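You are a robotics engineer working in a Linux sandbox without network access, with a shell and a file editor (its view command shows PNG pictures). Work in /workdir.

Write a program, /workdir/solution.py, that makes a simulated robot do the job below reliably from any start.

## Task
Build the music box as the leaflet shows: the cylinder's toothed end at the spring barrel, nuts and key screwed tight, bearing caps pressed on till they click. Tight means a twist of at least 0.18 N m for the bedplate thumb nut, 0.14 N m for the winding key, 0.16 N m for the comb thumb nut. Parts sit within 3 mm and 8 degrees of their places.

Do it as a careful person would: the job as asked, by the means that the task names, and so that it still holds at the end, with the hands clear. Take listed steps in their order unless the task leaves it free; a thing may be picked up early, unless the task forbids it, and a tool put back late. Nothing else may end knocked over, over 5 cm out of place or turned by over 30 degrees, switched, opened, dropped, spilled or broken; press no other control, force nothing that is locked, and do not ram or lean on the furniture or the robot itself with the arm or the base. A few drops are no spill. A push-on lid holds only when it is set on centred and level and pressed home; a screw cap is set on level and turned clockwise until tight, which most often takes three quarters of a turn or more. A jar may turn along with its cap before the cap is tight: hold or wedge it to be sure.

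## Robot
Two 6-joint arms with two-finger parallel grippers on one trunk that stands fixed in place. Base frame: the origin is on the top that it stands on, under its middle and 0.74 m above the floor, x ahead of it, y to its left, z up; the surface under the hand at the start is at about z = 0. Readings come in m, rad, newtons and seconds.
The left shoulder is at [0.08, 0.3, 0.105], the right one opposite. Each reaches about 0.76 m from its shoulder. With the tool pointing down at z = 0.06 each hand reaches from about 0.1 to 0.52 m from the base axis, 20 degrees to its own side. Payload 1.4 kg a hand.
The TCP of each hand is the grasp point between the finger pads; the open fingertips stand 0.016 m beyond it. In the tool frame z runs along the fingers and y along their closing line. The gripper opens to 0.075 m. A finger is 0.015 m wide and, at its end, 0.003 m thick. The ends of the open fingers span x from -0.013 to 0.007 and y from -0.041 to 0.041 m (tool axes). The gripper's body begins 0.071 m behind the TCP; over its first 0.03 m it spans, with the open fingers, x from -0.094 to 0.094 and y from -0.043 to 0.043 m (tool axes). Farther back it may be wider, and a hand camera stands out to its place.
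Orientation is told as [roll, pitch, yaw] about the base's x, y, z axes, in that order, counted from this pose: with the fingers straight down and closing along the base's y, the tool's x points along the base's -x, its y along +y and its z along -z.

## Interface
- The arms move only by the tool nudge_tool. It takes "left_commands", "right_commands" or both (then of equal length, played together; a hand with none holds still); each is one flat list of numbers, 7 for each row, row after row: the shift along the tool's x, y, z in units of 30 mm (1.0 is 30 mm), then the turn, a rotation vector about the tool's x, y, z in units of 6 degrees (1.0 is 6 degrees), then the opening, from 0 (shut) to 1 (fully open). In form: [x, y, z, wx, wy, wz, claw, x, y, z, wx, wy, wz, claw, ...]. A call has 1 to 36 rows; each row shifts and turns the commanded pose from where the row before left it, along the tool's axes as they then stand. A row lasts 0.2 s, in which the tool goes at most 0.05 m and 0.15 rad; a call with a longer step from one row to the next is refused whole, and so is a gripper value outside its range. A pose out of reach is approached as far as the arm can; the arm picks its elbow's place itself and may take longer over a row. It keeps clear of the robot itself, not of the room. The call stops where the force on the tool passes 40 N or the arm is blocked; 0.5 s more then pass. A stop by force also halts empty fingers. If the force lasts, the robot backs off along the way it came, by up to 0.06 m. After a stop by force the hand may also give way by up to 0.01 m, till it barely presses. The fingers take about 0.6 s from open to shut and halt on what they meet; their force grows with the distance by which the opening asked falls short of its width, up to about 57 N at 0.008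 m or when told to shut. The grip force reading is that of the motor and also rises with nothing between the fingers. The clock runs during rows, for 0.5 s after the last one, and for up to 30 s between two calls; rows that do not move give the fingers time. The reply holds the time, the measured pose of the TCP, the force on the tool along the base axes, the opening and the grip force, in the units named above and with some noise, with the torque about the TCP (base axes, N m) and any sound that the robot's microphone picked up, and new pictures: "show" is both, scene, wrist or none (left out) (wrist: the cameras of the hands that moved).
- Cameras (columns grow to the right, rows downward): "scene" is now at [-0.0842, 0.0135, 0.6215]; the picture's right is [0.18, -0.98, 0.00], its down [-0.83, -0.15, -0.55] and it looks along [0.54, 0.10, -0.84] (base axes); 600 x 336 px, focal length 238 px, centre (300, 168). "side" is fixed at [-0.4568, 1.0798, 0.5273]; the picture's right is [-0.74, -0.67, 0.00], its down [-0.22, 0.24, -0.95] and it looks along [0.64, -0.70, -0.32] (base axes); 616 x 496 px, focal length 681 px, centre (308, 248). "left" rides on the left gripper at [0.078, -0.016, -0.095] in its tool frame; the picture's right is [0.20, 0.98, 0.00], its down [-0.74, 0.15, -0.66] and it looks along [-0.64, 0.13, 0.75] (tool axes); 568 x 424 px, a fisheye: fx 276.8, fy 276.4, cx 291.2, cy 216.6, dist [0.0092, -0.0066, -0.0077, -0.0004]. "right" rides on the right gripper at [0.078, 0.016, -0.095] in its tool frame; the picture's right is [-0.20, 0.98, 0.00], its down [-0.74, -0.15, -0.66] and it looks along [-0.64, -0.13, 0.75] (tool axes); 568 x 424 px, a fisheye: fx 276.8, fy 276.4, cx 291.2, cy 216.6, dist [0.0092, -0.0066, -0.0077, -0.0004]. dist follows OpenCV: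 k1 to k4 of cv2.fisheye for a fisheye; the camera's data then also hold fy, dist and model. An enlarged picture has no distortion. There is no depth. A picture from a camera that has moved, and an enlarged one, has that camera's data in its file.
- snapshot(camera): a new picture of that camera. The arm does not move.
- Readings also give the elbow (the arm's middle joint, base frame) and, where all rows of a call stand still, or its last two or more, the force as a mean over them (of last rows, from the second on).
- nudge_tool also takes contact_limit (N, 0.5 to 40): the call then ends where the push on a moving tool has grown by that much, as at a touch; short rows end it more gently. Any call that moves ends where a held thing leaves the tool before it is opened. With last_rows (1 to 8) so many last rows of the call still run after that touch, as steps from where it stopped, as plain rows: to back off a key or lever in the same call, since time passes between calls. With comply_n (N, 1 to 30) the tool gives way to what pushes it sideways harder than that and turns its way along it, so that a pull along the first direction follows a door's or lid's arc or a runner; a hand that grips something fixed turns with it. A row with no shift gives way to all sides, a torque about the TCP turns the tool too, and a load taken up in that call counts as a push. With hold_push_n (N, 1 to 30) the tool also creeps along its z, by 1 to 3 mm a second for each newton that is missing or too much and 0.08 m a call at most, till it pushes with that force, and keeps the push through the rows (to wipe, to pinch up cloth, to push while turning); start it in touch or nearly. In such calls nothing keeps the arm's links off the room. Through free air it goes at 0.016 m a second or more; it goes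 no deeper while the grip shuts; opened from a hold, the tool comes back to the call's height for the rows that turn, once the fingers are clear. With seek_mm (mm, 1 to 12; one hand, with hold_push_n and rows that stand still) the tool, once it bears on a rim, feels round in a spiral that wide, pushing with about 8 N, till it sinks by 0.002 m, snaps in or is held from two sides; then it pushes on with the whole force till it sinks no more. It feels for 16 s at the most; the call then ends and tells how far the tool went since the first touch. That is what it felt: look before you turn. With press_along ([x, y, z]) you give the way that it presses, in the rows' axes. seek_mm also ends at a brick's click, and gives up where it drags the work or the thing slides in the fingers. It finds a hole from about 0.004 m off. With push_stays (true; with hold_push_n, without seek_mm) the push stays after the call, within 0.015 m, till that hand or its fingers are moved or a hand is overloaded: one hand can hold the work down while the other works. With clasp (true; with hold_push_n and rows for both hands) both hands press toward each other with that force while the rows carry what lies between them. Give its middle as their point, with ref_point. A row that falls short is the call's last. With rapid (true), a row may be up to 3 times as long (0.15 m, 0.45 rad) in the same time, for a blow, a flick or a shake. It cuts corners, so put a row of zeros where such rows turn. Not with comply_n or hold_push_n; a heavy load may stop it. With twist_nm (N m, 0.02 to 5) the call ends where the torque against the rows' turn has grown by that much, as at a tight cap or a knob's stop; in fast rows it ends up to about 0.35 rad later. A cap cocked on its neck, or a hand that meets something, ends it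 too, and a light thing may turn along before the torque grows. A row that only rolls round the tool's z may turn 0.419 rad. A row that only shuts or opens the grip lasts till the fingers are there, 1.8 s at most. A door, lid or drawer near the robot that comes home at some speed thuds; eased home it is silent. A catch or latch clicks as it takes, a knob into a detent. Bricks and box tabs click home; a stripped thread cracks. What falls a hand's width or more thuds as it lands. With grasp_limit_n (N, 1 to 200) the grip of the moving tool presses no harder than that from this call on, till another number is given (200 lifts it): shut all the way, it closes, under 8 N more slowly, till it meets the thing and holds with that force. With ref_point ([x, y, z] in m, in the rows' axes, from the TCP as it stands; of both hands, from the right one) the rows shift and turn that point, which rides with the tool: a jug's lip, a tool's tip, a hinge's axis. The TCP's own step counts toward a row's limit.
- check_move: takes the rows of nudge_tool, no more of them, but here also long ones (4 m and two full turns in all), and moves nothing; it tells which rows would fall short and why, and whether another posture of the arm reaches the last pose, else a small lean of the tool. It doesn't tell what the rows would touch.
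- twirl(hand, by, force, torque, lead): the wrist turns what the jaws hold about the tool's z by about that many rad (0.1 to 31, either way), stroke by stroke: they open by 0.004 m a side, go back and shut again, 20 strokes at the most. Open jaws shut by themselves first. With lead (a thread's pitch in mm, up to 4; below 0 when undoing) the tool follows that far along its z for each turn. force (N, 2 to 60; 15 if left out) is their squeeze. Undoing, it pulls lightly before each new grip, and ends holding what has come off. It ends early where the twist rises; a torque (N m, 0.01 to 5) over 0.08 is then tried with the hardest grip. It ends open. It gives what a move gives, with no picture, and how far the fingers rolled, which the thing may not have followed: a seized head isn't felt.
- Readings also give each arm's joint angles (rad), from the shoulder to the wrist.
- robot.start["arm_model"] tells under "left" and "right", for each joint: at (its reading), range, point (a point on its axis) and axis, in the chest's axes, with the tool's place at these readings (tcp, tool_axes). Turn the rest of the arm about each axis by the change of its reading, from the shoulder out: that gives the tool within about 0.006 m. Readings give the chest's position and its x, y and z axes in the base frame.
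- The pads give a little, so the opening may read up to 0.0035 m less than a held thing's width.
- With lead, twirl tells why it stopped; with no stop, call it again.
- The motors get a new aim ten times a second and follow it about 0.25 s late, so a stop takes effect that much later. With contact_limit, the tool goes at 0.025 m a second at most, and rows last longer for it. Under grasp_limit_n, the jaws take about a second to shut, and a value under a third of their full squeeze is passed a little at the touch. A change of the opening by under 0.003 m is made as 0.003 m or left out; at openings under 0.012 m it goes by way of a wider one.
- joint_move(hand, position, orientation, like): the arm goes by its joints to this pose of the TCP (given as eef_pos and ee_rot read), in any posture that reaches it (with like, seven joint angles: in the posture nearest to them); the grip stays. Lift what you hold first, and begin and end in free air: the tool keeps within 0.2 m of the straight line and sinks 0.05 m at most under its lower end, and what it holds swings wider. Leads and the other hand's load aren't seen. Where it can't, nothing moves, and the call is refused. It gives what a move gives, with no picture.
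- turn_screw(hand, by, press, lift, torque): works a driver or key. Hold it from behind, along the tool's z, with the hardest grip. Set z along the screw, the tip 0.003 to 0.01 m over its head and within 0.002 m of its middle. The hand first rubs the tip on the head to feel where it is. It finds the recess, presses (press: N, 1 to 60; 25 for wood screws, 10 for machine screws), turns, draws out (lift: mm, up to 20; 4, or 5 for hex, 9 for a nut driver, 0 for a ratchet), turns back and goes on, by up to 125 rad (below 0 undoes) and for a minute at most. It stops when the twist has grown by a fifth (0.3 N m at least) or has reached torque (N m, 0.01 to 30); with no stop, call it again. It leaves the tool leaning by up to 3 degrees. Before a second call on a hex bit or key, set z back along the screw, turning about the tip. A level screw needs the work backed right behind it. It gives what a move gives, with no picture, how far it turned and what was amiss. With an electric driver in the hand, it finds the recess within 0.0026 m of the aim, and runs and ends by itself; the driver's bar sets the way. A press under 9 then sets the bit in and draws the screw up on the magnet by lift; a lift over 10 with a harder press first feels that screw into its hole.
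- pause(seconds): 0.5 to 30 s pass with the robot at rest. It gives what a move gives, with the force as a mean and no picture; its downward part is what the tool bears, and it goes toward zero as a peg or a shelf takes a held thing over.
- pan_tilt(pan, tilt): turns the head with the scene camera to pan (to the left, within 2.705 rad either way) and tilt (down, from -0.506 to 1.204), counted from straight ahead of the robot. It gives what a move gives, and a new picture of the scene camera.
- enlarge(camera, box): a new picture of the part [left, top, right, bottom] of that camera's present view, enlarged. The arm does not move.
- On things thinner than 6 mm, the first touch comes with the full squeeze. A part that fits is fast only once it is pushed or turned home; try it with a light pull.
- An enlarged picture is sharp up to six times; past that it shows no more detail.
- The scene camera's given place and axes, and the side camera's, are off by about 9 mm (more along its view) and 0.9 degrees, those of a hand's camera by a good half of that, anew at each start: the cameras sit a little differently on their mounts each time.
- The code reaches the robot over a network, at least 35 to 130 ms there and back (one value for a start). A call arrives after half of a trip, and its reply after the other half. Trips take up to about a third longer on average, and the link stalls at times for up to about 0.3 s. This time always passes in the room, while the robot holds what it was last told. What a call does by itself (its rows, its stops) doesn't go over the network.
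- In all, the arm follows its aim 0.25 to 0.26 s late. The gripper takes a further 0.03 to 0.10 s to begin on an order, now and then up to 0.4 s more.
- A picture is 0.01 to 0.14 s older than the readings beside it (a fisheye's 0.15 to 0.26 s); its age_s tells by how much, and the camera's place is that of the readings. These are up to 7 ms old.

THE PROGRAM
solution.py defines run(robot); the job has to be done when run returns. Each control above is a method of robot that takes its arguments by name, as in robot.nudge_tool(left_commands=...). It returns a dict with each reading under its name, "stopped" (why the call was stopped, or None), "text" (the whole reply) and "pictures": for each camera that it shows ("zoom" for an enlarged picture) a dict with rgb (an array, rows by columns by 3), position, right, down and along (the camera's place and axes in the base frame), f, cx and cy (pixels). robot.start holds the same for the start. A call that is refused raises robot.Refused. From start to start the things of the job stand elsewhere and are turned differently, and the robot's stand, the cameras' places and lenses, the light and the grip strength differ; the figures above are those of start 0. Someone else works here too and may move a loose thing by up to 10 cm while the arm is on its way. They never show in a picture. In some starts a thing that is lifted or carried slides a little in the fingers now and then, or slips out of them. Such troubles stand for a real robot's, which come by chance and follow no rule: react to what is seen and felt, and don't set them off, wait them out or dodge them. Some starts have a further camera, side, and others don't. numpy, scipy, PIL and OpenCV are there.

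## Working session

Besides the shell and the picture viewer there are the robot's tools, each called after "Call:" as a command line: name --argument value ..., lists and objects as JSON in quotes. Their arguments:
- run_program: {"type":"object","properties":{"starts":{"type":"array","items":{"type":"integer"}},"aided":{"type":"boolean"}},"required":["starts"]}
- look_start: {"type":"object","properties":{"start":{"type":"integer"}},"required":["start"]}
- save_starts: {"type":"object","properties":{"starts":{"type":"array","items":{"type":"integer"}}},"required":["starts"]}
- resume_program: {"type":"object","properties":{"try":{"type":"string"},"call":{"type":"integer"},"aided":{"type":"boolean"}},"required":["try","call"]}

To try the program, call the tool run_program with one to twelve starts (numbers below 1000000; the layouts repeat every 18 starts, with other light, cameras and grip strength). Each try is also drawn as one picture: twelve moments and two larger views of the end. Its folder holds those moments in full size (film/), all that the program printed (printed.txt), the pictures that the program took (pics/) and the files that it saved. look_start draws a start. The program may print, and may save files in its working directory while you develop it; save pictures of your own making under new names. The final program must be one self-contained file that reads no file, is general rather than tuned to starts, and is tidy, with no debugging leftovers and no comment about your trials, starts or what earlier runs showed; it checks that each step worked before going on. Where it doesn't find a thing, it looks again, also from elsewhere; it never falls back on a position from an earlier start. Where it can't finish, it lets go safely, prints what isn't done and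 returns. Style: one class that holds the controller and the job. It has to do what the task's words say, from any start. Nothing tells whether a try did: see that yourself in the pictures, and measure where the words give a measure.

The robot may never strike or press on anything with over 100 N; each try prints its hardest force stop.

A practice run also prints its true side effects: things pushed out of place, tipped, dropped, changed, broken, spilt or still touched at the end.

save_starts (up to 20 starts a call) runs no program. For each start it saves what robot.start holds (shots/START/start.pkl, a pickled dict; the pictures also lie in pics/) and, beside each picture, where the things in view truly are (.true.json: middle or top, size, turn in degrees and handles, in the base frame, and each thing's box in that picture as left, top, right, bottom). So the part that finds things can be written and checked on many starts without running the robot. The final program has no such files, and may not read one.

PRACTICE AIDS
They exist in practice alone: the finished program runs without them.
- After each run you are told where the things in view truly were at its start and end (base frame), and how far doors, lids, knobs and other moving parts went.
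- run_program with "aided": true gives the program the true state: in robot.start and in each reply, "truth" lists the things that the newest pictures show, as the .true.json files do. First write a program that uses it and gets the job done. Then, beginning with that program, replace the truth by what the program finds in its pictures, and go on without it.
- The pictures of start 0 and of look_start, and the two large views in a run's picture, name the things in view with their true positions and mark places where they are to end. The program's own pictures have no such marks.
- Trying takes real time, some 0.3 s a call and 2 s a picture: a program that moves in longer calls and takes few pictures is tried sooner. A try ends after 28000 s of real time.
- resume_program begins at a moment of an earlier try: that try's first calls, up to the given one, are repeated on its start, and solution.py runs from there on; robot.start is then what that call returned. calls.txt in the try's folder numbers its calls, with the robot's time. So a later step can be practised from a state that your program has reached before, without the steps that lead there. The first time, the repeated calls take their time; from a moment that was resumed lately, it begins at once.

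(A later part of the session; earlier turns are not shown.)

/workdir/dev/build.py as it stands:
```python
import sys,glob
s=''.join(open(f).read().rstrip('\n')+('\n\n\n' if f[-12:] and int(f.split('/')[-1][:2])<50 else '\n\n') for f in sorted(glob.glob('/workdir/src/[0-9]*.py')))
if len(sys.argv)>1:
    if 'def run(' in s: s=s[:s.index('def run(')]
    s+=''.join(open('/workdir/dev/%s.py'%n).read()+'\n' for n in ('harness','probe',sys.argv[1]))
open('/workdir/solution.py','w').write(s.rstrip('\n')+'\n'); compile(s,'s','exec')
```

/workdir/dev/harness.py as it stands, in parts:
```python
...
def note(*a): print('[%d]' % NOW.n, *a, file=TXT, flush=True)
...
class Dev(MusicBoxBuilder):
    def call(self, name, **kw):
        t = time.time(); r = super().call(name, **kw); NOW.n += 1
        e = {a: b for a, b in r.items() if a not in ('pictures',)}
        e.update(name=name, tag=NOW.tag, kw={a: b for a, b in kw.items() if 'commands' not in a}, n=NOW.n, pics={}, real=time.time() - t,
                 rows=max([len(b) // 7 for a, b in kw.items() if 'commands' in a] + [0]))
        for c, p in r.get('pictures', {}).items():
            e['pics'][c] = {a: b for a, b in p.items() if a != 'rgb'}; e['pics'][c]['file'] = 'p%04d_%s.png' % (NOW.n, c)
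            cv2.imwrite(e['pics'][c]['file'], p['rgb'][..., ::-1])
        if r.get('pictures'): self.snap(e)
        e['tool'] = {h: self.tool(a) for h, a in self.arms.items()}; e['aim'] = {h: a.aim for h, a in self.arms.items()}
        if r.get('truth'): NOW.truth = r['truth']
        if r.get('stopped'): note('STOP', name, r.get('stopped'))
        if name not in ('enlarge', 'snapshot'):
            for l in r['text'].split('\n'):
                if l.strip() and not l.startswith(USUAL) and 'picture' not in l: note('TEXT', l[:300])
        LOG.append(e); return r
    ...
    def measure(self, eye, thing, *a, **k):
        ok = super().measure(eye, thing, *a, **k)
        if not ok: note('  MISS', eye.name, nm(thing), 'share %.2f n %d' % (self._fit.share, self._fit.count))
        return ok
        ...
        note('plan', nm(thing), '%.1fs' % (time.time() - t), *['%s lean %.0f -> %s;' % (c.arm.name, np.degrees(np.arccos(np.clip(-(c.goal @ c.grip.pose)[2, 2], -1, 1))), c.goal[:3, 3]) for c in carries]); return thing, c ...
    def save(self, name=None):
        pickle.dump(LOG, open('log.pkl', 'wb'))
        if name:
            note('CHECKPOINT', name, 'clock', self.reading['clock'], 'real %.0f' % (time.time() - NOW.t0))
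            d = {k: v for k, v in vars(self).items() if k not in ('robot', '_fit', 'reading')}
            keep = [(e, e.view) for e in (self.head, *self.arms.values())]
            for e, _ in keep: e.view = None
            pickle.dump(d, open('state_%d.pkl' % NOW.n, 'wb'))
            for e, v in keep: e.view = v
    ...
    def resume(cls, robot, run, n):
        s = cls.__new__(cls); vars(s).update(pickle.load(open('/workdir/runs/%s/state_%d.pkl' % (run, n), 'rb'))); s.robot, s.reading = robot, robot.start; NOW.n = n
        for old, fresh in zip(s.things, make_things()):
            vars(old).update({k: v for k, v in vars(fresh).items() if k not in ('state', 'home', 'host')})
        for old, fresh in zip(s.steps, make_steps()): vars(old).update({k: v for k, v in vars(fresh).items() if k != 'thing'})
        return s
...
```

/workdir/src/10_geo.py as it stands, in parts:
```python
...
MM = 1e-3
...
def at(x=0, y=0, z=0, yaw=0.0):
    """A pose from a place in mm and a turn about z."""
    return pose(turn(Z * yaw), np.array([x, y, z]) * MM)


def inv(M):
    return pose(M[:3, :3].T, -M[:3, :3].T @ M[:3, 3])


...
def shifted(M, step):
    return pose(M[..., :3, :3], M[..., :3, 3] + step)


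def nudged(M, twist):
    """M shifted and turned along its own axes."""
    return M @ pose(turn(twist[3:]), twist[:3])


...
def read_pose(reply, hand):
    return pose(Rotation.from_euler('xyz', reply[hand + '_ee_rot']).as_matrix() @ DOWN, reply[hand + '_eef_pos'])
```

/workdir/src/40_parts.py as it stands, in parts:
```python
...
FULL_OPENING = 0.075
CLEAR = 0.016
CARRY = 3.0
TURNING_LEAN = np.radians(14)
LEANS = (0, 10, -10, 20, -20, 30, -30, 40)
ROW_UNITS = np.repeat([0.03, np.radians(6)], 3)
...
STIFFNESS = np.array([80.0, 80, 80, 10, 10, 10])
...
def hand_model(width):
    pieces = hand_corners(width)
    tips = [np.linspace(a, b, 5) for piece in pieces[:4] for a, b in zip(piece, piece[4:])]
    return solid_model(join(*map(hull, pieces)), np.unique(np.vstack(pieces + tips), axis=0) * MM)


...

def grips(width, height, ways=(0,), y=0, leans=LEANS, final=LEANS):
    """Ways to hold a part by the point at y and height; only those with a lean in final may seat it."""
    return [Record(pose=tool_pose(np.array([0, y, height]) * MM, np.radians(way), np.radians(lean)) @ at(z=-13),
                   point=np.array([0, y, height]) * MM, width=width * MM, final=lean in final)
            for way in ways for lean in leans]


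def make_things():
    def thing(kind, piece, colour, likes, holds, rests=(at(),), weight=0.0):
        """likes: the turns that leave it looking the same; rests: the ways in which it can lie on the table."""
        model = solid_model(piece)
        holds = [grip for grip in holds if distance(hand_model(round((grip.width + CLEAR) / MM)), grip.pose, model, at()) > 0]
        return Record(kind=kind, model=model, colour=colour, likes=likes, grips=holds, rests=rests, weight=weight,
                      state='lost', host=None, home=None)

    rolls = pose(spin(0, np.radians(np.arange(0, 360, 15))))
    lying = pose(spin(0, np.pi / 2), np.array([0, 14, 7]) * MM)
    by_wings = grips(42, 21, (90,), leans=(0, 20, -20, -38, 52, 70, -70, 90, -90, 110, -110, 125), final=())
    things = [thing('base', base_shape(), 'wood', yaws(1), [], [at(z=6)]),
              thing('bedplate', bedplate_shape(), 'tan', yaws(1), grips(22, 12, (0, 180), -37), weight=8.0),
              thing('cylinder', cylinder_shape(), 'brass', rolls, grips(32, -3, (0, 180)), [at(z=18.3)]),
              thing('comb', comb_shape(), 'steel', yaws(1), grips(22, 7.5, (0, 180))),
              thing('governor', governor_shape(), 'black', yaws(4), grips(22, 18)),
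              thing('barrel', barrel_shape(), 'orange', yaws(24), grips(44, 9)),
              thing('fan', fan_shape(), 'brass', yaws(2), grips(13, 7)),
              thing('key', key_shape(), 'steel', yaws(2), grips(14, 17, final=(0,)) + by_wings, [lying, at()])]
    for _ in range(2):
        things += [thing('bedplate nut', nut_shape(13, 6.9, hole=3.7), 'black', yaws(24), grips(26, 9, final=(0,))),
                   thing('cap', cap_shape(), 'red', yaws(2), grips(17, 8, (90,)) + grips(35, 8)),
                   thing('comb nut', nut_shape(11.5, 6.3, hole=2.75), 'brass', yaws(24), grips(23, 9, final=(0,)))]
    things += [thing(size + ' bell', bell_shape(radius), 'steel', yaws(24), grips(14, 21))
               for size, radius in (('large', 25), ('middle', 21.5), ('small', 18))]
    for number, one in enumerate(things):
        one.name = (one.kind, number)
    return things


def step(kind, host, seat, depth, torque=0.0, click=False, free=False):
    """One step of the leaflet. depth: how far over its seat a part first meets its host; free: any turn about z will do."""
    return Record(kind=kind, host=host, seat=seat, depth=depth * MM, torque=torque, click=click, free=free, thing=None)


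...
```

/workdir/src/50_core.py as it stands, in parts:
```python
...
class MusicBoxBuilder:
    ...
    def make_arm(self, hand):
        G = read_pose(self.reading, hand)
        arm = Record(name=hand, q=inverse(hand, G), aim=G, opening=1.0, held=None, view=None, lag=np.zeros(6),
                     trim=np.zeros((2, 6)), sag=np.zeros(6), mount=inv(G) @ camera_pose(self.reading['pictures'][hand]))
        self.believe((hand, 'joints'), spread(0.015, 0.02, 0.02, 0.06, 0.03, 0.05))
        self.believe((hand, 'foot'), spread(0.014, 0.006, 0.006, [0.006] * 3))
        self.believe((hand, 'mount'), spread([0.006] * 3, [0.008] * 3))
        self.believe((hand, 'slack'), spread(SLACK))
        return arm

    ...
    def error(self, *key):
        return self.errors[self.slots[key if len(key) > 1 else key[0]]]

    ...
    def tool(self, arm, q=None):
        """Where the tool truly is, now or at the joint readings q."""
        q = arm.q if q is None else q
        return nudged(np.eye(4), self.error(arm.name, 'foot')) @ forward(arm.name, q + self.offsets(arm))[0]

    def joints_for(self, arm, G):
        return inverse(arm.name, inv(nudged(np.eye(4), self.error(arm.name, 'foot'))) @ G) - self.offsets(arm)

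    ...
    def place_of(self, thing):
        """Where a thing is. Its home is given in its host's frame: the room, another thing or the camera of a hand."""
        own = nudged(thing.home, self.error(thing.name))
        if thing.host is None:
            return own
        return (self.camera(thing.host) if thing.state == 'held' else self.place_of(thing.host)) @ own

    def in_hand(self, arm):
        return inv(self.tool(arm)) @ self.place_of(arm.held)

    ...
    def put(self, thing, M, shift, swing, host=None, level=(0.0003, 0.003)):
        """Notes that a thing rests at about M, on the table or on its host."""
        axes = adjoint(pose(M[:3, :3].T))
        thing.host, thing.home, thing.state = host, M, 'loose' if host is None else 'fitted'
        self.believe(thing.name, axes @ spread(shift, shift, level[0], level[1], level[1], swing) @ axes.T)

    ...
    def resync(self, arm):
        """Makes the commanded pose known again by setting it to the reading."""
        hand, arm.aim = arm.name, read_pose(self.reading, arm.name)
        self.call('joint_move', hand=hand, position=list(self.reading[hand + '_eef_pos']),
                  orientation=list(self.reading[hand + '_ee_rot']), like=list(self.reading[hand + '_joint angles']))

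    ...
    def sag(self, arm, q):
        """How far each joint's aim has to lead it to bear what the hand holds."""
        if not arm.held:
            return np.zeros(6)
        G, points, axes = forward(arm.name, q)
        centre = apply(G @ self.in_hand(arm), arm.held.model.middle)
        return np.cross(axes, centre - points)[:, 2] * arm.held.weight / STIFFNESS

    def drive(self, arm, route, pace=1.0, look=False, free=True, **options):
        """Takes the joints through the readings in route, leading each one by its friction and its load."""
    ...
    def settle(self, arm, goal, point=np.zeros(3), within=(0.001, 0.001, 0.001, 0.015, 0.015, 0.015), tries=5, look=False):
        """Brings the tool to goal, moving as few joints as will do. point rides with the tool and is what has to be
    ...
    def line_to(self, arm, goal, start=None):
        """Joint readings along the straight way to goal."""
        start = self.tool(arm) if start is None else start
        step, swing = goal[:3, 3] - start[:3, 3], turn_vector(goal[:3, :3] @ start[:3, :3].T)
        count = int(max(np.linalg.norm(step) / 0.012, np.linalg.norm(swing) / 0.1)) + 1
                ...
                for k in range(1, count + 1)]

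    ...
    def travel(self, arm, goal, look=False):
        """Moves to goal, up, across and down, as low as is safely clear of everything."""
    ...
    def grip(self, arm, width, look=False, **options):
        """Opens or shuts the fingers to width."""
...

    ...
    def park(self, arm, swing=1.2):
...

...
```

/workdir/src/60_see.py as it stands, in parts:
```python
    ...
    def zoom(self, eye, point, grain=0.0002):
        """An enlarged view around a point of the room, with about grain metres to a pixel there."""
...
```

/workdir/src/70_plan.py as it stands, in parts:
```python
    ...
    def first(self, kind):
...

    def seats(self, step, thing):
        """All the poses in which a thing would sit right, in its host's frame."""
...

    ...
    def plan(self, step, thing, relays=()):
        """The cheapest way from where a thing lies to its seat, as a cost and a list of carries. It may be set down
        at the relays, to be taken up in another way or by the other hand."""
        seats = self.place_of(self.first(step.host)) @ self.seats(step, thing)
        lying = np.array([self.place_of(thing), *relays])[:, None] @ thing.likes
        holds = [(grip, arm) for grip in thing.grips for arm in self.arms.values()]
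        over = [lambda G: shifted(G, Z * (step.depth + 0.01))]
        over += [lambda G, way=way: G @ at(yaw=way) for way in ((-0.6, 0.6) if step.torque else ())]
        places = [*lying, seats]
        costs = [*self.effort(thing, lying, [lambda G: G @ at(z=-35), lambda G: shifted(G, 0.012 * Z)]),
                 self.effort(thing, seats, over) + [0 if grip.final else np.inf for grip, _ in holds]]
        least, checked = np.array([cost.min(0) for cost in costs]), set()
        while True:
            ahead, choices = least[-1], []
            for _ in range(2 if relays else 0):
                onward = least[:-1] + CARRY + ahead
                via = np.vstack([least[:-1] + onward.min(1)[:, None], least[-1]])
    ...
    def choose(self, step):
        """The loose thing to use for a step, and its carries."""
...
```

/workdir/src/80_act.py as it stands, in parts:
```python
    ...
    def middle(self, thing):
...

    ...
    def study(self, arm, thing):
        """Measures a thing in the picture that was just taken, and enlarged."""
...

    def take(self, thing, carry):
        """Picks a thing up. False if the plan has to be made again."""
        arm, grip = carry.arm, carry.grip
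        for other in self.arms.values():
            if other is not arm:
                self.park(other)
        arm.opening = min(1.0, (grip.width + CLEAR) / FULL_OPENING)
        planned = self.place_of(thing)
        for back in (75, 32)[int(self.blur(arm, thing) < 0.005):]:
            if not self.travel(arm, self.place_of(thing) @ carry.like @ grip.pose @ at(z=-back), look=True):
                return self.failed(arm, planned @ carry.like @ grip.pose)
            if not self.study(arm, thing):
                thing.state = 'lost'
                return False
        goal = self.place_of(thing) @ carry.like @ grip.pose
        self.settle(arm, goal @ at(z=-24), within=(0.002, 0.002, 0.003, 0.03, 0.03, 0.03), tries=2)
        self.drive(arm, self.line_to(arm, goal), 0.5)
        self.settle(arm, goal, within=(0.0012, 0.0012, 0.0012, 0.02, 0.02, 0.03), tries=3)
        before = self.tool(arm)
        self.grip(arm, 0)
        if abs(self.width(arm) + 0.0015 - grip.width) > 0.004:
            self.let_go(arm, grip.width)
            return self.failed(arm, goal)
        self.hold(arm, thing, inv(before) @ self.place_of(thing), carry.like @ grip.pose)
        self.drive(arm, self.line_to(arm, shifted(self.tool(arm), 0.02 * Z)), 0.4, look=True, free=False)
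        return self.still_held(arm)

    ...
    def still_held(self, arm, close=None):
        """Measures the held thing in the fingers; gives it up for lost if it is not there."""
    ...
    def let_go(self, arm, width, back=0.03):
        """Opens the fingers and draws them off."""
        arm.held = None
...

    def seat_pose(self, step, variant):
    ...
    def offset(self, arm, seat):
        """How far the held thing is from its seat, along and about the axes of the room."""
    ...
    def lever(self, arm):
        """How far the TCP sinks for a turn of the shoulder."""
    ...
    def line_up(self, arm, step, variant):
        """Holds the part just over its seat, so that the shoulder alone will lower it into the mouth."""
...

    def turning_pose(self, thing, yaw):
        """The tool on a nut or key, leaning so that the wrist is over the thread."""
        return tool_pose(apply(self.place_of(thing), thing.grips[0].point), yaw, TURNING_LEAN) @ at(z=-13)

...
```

```bash
cd /workdir
python3 - <<'E'
s=open('src/50_core.py').read()
s=s.replace('''to bear what the hand holds."""''','''to bear what the hand holds, or to press it down."""''')
s=s.replace("* arm.held.weight / STIFFNESS","* (arm.held.weight - arm.push) / STIFFNESS").replace("sag=np.zeros(6),","sag=np.zeros(6), push=0.0,")
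s=s.replace('''        hand, arm.aim = arm.name, read_pose(self.reading, arm.name)
''','''        hand, arm.aim, arm.sag = arm.name, read_pose(self.reading, arm.name), np.zeros(6)
''')
open('src/50_core.py','w').write(s)

s=open('src/80_act.py').read()
a=s.index('    def turning_pose')
s=s[:a]+'''    def lower(self, arm, step, variant):
        """Lets the lined-up part down. True if it went as far as it should by itself."""
        seat = self.seat_pose(step, variant)
        self.drive(arm, [arm.q + np.eye(6)[1] * (0.005 + min(step.depth - step.stop, 0.007)) / self.lever(arm)], 0.3, free=False)
        if self.offset(arm, seat)[2] > max(step.depth - 0.0045, step.stop + 0.0025):
            return False
        goal = shifted(seat, self.offset(arm, seat)[:3] * [0.5, 0.5, 0] + Z * (step.stop - 0.002))
        self.drive(arm, self.line_to(arm, goal @ inv(self.in_hand(arm))), 0.25, free=False)
        return self.bear(arm, arm.held.weight + 3, seat) < step.stop + 0.0025

    def bear(self, arm, force, seat):
        """Presses the held part down with about force, and gives its height over the seat."""
        arm.push = force
        self.drive(arm, [arm.q], 0.15, free=False)
        return self.offset(arm, seat)[2]

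    def press(self, arm, seat):
        """Presses a cap harder and harder until it clicks."""
        for force in (10, 17, 24, 31, 38):
            self.bear(arm, force, seat)
            if 'click' in self.reading['text']:
                return True
        return False

    def insert(self, step, carry):
        """Takes the held part to its seat and leaves it there. True if it is seen to sit right."""
        arm, thing, variant = carry.arm, step.thing, carry.variant
        self.travel(arm, shifted(self.seat_pose(step, variant), Z * (step.depth + 0.012)) @ inv(self.in_hand(arm)), look=True)
        for attempt in range(4):
            if not self.line_up(arm, step, variant):
                return False
            seat = self.seat_pose(step, variant)
            down = self.lower(arm, step, variant) and (not step.click or self.press(arm, seat))
            if arm.push:
                self.bear(arm, thing.weight if down else 0, seat)
            arm.push = 0
            if down:
                break
            self.drive(arm, self.line_to(arm, shifted(seat, Z * (step.depth + 0.008)) @ inv(self.in_hand(arm))), 0.3, True, False)
        else:
            return False
        host = self.first(step.host)
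        self.put(thing, shifted(self.seats(step, thing)[variant], Z * step.stop), 0.001, 0.03, host, (0.0015, 0.02))
        self.let_go(arm, carry.grip.width)
        return self.sits(arm, step)

    def sits(self, arm, step, rise=None):
        """Whether the part shows on its seat, or the given height over it, in the picture that was just taken."""
        thing = step.thing
        close = self.zoom(arm, self.middle(thing), max(0.00016, thing.model.radius / 260))
        for host in (self.base, self.bedplate):
            if host is not thing:
                self.measure(arm, host, close, 0.4)
        if not self.measure(arm, thing, close, 0.4):
            return False
        M = inv(self.place_of(thing.host)) @ self.place_of(thing)
        step.rise = M[2, 3] - step.seat[2, 3]
        swing = np.linalg.norm(M[:3, :3] - self.seats(step, thing)[:, :3, :3], axis=(1, 2)).min() / np.sqrt(2)
        askew = np.linalg.norm(M[:2, 2]) if len(self.seats(step, thing)) > 8 and thing.kind != 'cylinder' else swing
        return np.linalg.norm((M - step.seat)[:2, 3]) < 0.0025 and step.rise < step.stop + 0.002 and askew < 0.14

    def set_down(self, carry):
        """Puts the held thing on the table."""
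        arm, thing = carry.arm, carry.arm.held
        self.travel(arm, shifted(carry.goal, 0.014 * Z) @ inv(self.in_hand(arm)), look=True)
        if not self.still_held(arm):
            return
        self.settle(arm, shifted(carry.goal, 0.008 * Z) @ inv(self.in_hand(arm)), within=(0.004, 0.004, 0.003, 0.02, 0.02, 0.06))
        goal = shifted(carry.goal, self.offset(arm, carry.goal)[:3] * [1, 1, 0])
        self.drive(arm, self.line_to(arm, shifted(goal, -0.003 * Z) @ inv(self.in_hand(arm))), 0.2, free=False)
        if thing.weight:
            self.bear(arm, thing.weight, goal)
        arm.push = 0
        self.put(thing, goal, 0.003, 0.08)
        self.let_go(arm, carry.grip.width)
        if not self.study(arm, thing):
            thing.state = 'lost'

    # ------------------------------------------------------------------------------------------------ screwing

'''+s[a:]+'''
    def roll(self, arm, thing, yaws, pace, **options):
        route = [self.joints_for(arm, self.turning_pose(thing, yaw)) for yaw in yaws]
        return self.drive(arm, route, pace, free=False, **options, **({'rapid': True} if pace > 1 else {}))

    def yaw_of(self, arm, near):
        G = self.tool(arm)
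        return near + np.angle(complex(G[1, 1], -G[0, 1]) * np.exp(-1j * near))

    def twist(self, arm):
        return self.reading[arm.name + '_torque'][2]

    def screw(self, step):
        """Turns a nut or the key home, stroke by stroke. True once it has borne well over its torque on its seat."""
        thing, width = step.thing, step.thing.grips[0].width
        arm, arc = max([(arm, self.arc(arm, thing)) for arm in self.arms.values()], key=lambda pair: len(pair[1]))
        self.clear_way(arm)
        arm.opening, yaw, known = (width + 0.014) / FULL_OPENING, None, 0
        for stroke in range(int(60 / max(1.0, 0.1 * len(arc)))):
            look = known <= 0 or step.rise < 0.0015
            if yaw is None:
                self.travel(arm, shifted(self.turning_pose(thing, arc[0]), 0.02 * Z), look=True)
            else:
                self.roll(arm, thing, [*arc[arc > yaw][::-1]], 3, look=look)
            if look:
                self.put(thing, nudged(thing.home, self.error(thing.name)), 0.0004, 0.02, thing.host, (0.002, 0.01))
                if not self.sits(arm, step):
                    return False
                known = 3
            self.settle(arm, self.turning_pose(thing, arc[0]), within=(0.003, 0.003, 0.002, 0.04, 0.04, 0.2), tries=3)
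            self.grip(arm, 0)
            free = self.roll(arm, thing, arc[1:], 3 if step.rise > 0.0012 else 0.8, twist_nm=0.25)
            yaw = arc[-1] if free else self.yaw_of(arm, arc.mean())
            tight = step.rise < 0.0012 and not free and self.tighten(arm, thing, yaw, arc[-1], step.torque + 0.2)
            yaw = self.yaw_of(arm, arc.mean())
            sunk = (arc[0] - yaw) / (2 * np.pi) * PITCH
            step.rise, thing.home, known = step.rise - sunk, shifted(thing.home, -sunk * Z), known - 1
            if tight:
                self.let_go(arm, width - 0.002)
                return self.sits(arm, step) and step.rise < 0.0012
            self.grip(arm, width + 0.014)
        return False

    def tighten(self, arm, thing, start, end, torque):
        """Turns on in small steps until the wrist has felt torque twice running."""
        felt = []
        for yaw in np.arange(start, end - 0.1, -0.06)[1:14]:
            self.roll(arm, thing, [yaw], 0.6)
            felt.append(self.twist(arm))
            if min(felt[-2:]) > torque and len(felt) > 1:
                self.roll(arm, thing, [self.yaw_of(arm, yaw) + 0.01], 0.6)
                return True
        return False
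'''
s=s.replace('''        for other in self.arms.values():
            if other is not arm:
                self.park(other)
''','''        self.clear_way(arm)
''').replace('''    def take(''','''    def clear_way(self, arm):
        for other in self.arms.values():
            if other is not arm:
                self.park(other)

    def take(''')
open('src/80_act.py','w').write(s)
s=open('src/40_parts.py').read()
s=s.replace("CARRY = 3.0\n","CARRY = 3.0\nPITCH = 0.001\n")
s=s.replace("depth=depth * MM, torque=torque, click=click, free=free, thing=None)","depth=depth * MM, torque=torque, click=click, free=free,\n                  stop=0.006 if torque else 0.002 if click else 0.0, thing=None, rise=None)")
s=s.replace(", final=(0,))),","))),".replace(")))","))")).replace("grips(23, 9, final=(0,))","grips(23, 9)").replace("grips(14, 17, final=(0,))","grips(14, 17)")
s=s.replace("leans=LEANS, final=LEANS):","leans=LEANS, final=True):").replace("final=lean in final","final=final").replace("final=())","final=False)").replace("only those with a lean in final may seat it.","final ones may seat it.")
open('src/40_parts.py','w').write(s)
s=open('src/70_plan.py').read()
s=s.replace("        over += [lambda G, way=way: G @ at(yaw=way) for way in ((-0.6, 0.6) if step.torque else ())]\n","")
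open('src/70_plan.py','w').write(s)
E
grep -n "nut'" src/40_parts.py
cat > src/90_job.py <<'E'
    # ------------------------------------------------------------------------------------------------ the job

    def do(self, step):
        """Carries out one step of the leaflet. False if it could not be done."""
        for attempt in range(10):
            step.thing, carries = self.choose(step)
            if not self.take(step.thing, carries[0]):
                continue
            if not carries[0].last:
                self.set_down(carries[0])
            else:
                return self.insert(step, carries[0]) and (not step.torque or self.screw(step))
        return False
E
python3 - <<'E'
s=open('/workdir/dev/harness.py').read()
s=s.replace("    def save(","""    def lower(self, arm, step, v):
        seat = self.seat_pose(step, v); a = self.offset(arm, seat) * 1e3; r = super().lower(arm, step, v); note('lower', r, a.round(1), '->', (self.offset(arm, seat) * 1e3).round(1), self.force(arm)[:3]); return r
    def bear(self, arm, f, seat):
        r = super().bear(arm, f, seat); note('  bear %.0f: %.1f' % (f, r * 1e3), self.force(arm)[:3]); return r
    def sits(self, arm, step, *a):
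        r = super().sits(arm, step, *a); th = step.thing; M = inv(self.place_of(th.host)) @ self.place_of(th); note('sits', r, ((M - step.seat)[:3, 3] * 1e3).round(2), (M[:2, 2] * 1e3).round(0)); return r
    def roll(self, arm, *a, **k):
        r = super().roll(arm, *a, **k)
        if arm.opening == 0: note('  roll', r, 'tz %.2f' % self.twist(arm))
        return r
    def take(self, thing, c):
        r = super().take(thing, c); note('took', r, self.width(c.arm), self.force(c.arm)[:3]); return r
    def save(""").replace("if k != 'thing'}","if k not in ('thing', 'rise') or k not in vars(old)}").replace("        return s\n","        for a in s.arms.values(): vars(a).setdefault('push', 0.0)\n        return s\n").replace("if r.get('stopped'): note('STOP', name, r.get('stopped'))\n        ","")
open('/workdir/dev/harness.py','w').write(s)
E
cat > dev/x_e.py <<'E'
def run(robot):
    s = Dev.resume(robot,'019_start13',217)
    try:
        arm=s.arms['left']; arm.trim*=0; s.let_go(arm,0.026)
        for k in (3,4):
            ok=s.do(s.steps[k]); s.save('step %d %s'%(k,ok))
            if not ok: break
    finally: s.save()
E
python3 dev/build.py x_e
```

```text
109:        things += [thing('bedplate nut', nut_shape(13, 6.9, hole=3.7), 'black', yaws(24), grips(26, 9)),
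111:                   thing('comb nut', nut_shape(11.5, 6.3, hole=2.75), 'brass', yaws(24), grips(23, 9))]
128:            *[step('bedplate nut', 'base', at(100 * side, -57, 27), 15.5, 0.18) for side in sides],
132:            *[step('comb nut', 'bedplate', at(37 * side, -37, 40), 12, 0.16) for side in sides],
```

Call:
resume_program --try "019_start13" --call 217

```text
start 13: the program crashed; ended at 332 s after 5 calls; force stops 0; side effects: none; picture: runs/020_start13/film.png
truly, at the start (base frame, m): bedplate middle [0.47, 0.385, 0.026], turned -90.0 degrees; spring barrel middle [0.325, 0.488, 0.012], turned -151.0 degrees; pinned cylinder middle [0.495, -0.203, 0.018], turned -83.0 degrees; steel comb middle [0.388, -0.162, 0.006], turned -110.0 degrees; governor middle [0.208, -0.264, 0.024], turned 76.0 degrees; governor fan middle [0.156, 0.028, 0.007], turned -105.0 degrees; large bell middle [0.313, -0.282, 0.013], turned -112.0 degrees; middle bell middle [0.593, -0.409, 0.013], turned -107.0 degrees; small bell middle [0.228, 0.009, 0.013], turned 158.0 degrees; bedplate thumb nut middle [0.358, 0.271, 0.009], turned 93.0 degrees; bedplate thumb nut middle [0.291, 0.421, 0.009], turned -2.0 degrees; winding key middle [0.269, 0.277, 0.007], turned -102.0 degrees; bearing cap middle [0.216, 0.346, 0.008], turned -38.0 degrees; bearing cap middle [0.171, 0.442, 0.008], turned -92.0 degrees; comb thumb nut middle [0.411, -0.312, 0.009], turned 144.0 degrees; comb thumb nut middle [0.409, -0.422, 0.009], turned 104.0 degrees
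truly, at the end (base frame, m): bedplate middle [0.375, 0.08, 0.055], turned -90.0 degrees; spring barrel middle [0.325, 0.488, 0.012], turned -151.0 degrees; pinned cylinder middle [0.495, -0.203, 0.018], turned -83.0 degrees; steel comb middle [0.388, -0.162, 0.006], turned -110.0 degrees; governor middle [0.208, -0.264, 0.024], turned 76.0 degrees; governor fan middle [0.156, 0.028, 0.007], turned -105.0 degrees; large bell middle [0.313, -0.282, 0.013], turned -112.0 degrees; middle bell middle [0.593, -0.409, 0.013], turned -107.0 degrees; small bell middle [0.228, 0.009, 0.013], turned 158.0 degrees; bedplate thumb nut middle [0.358, 0.271, 0.009], turned 93.0 degrees; bedplate thumb nut middle [0.338, 0.18, 0.043], turned -83.0 degrees; winding key middle [0.269, 0.277, 0.007], turned -102.0 degrees; bearing cap middle [0.216, 0.346, 0.008], turned -38.0 degrees; bearing cap middle [0.171, 0.442, 0.008], turned -92.0 degrees; comb thumb nut middle [0.411, -0.312, 0.009], turned 144.0 degrees; comb thumb nut middle [0.409, -0.422, 0.009], turned 104.0 degrees
Traceback (most recent call last):
  File "solution.py", line 1668, in run
    ok=s.do(s.steps[k]); s.save('step %d %s'%(k,ok))
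  File "solution.py", line 1542, in do
    step.thing, carries = self.choose(step)
                          ~~~~~~~~~~~^^^^^^
  File "solution.py", line 1595, in choose
    t = time.time(); thing, carries = super().choose(step)
                                      ~~~~~~~~~~~~~~^^^^^^
  File "solution.py", line 1264, in choose
    if min(plan[0] for plan in plans) > 9:
       ~~~^^^^^^^^^^^^^^^^^^^^^^^^^^^
ValueError: min() iterable argument is empty
```

```bash
cd /workdir && cat runs/020*/trace.txt
```

```text
[219] plan cylinder#2 0.0s right lean 18 -> [0.39 0.08 0.06];
[222]   MISS right cylinder#2 share 0.48 n 118
[222] took False 0.048 [-0.4 -0.6  2.1]
```

```bash
cd /workdir && python3 dev/show.py 020 221 222 && echo ok
```

```text
ok
```

View /workdir/dev/m1.png

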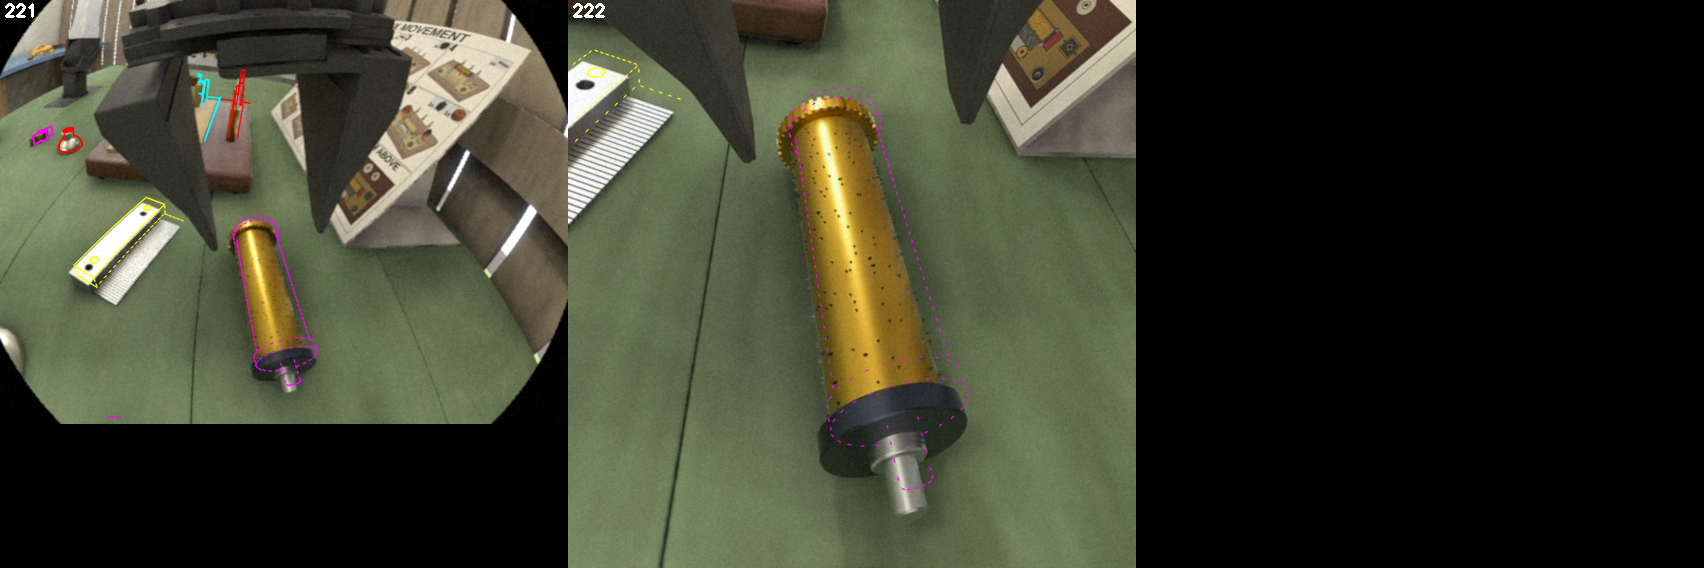

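```bash
cd /workdir && wc -l src/*.py dev/*.py
```

```text
    17 src/00_head.py
   158 src/10_geo.py
   121 src/20_shapes.py
   137 src/30_vision.py
   114 src/35_models.py
   136 src/40_parts.py
   277 src/50_core.py
   210 src/60_see.py
    95 src/70_plan.py
   267 src/80_act.py
    13 src/90_job.py
    10 dev/a1.py
    17 dev/a10.py
    10 dev/a11.py
    23 dev/a12.py
    22 dev/a13.py
    11 dev/a14.py
     7 dev/a15.py
     8 dev/a16.py
    10 dev/a17.py
    17 dev/a2.py
    11 dev/a3.py
    14 dev/a4.py
    10 dev/a5.py
    26 dev/a6.py
    11 dev/a7.py
    34 dev/a8.py
    24 dev/a9.py
    39 dev/ba.py
    60 dev/bed.py
     6 dev/build.py
    30 dev/finger.py
   130 dev/fit.py
   133 dev/geo.py
    83 dev/harness.py
    45 dev/kin.py
    44 dev/lib.py
    14 dev/mont.py
    18 dev/plot.py
    27 dev/probe.py
    22 dev/show.py
    16 dev/stats.py
    14 dev/t_base.py
    11 dev/t_plan.py
    18 dev/ws.py
    17 dev/x_a.py
    24 dev/x_b.py
    11 dev/x_c.py
    11 dev/x_d.py
     8 dev/x_e.py
    29 dev/x_parts.py
    13 dev/x_reach.py
     6 dev/x_survey.py
  2639 total
```

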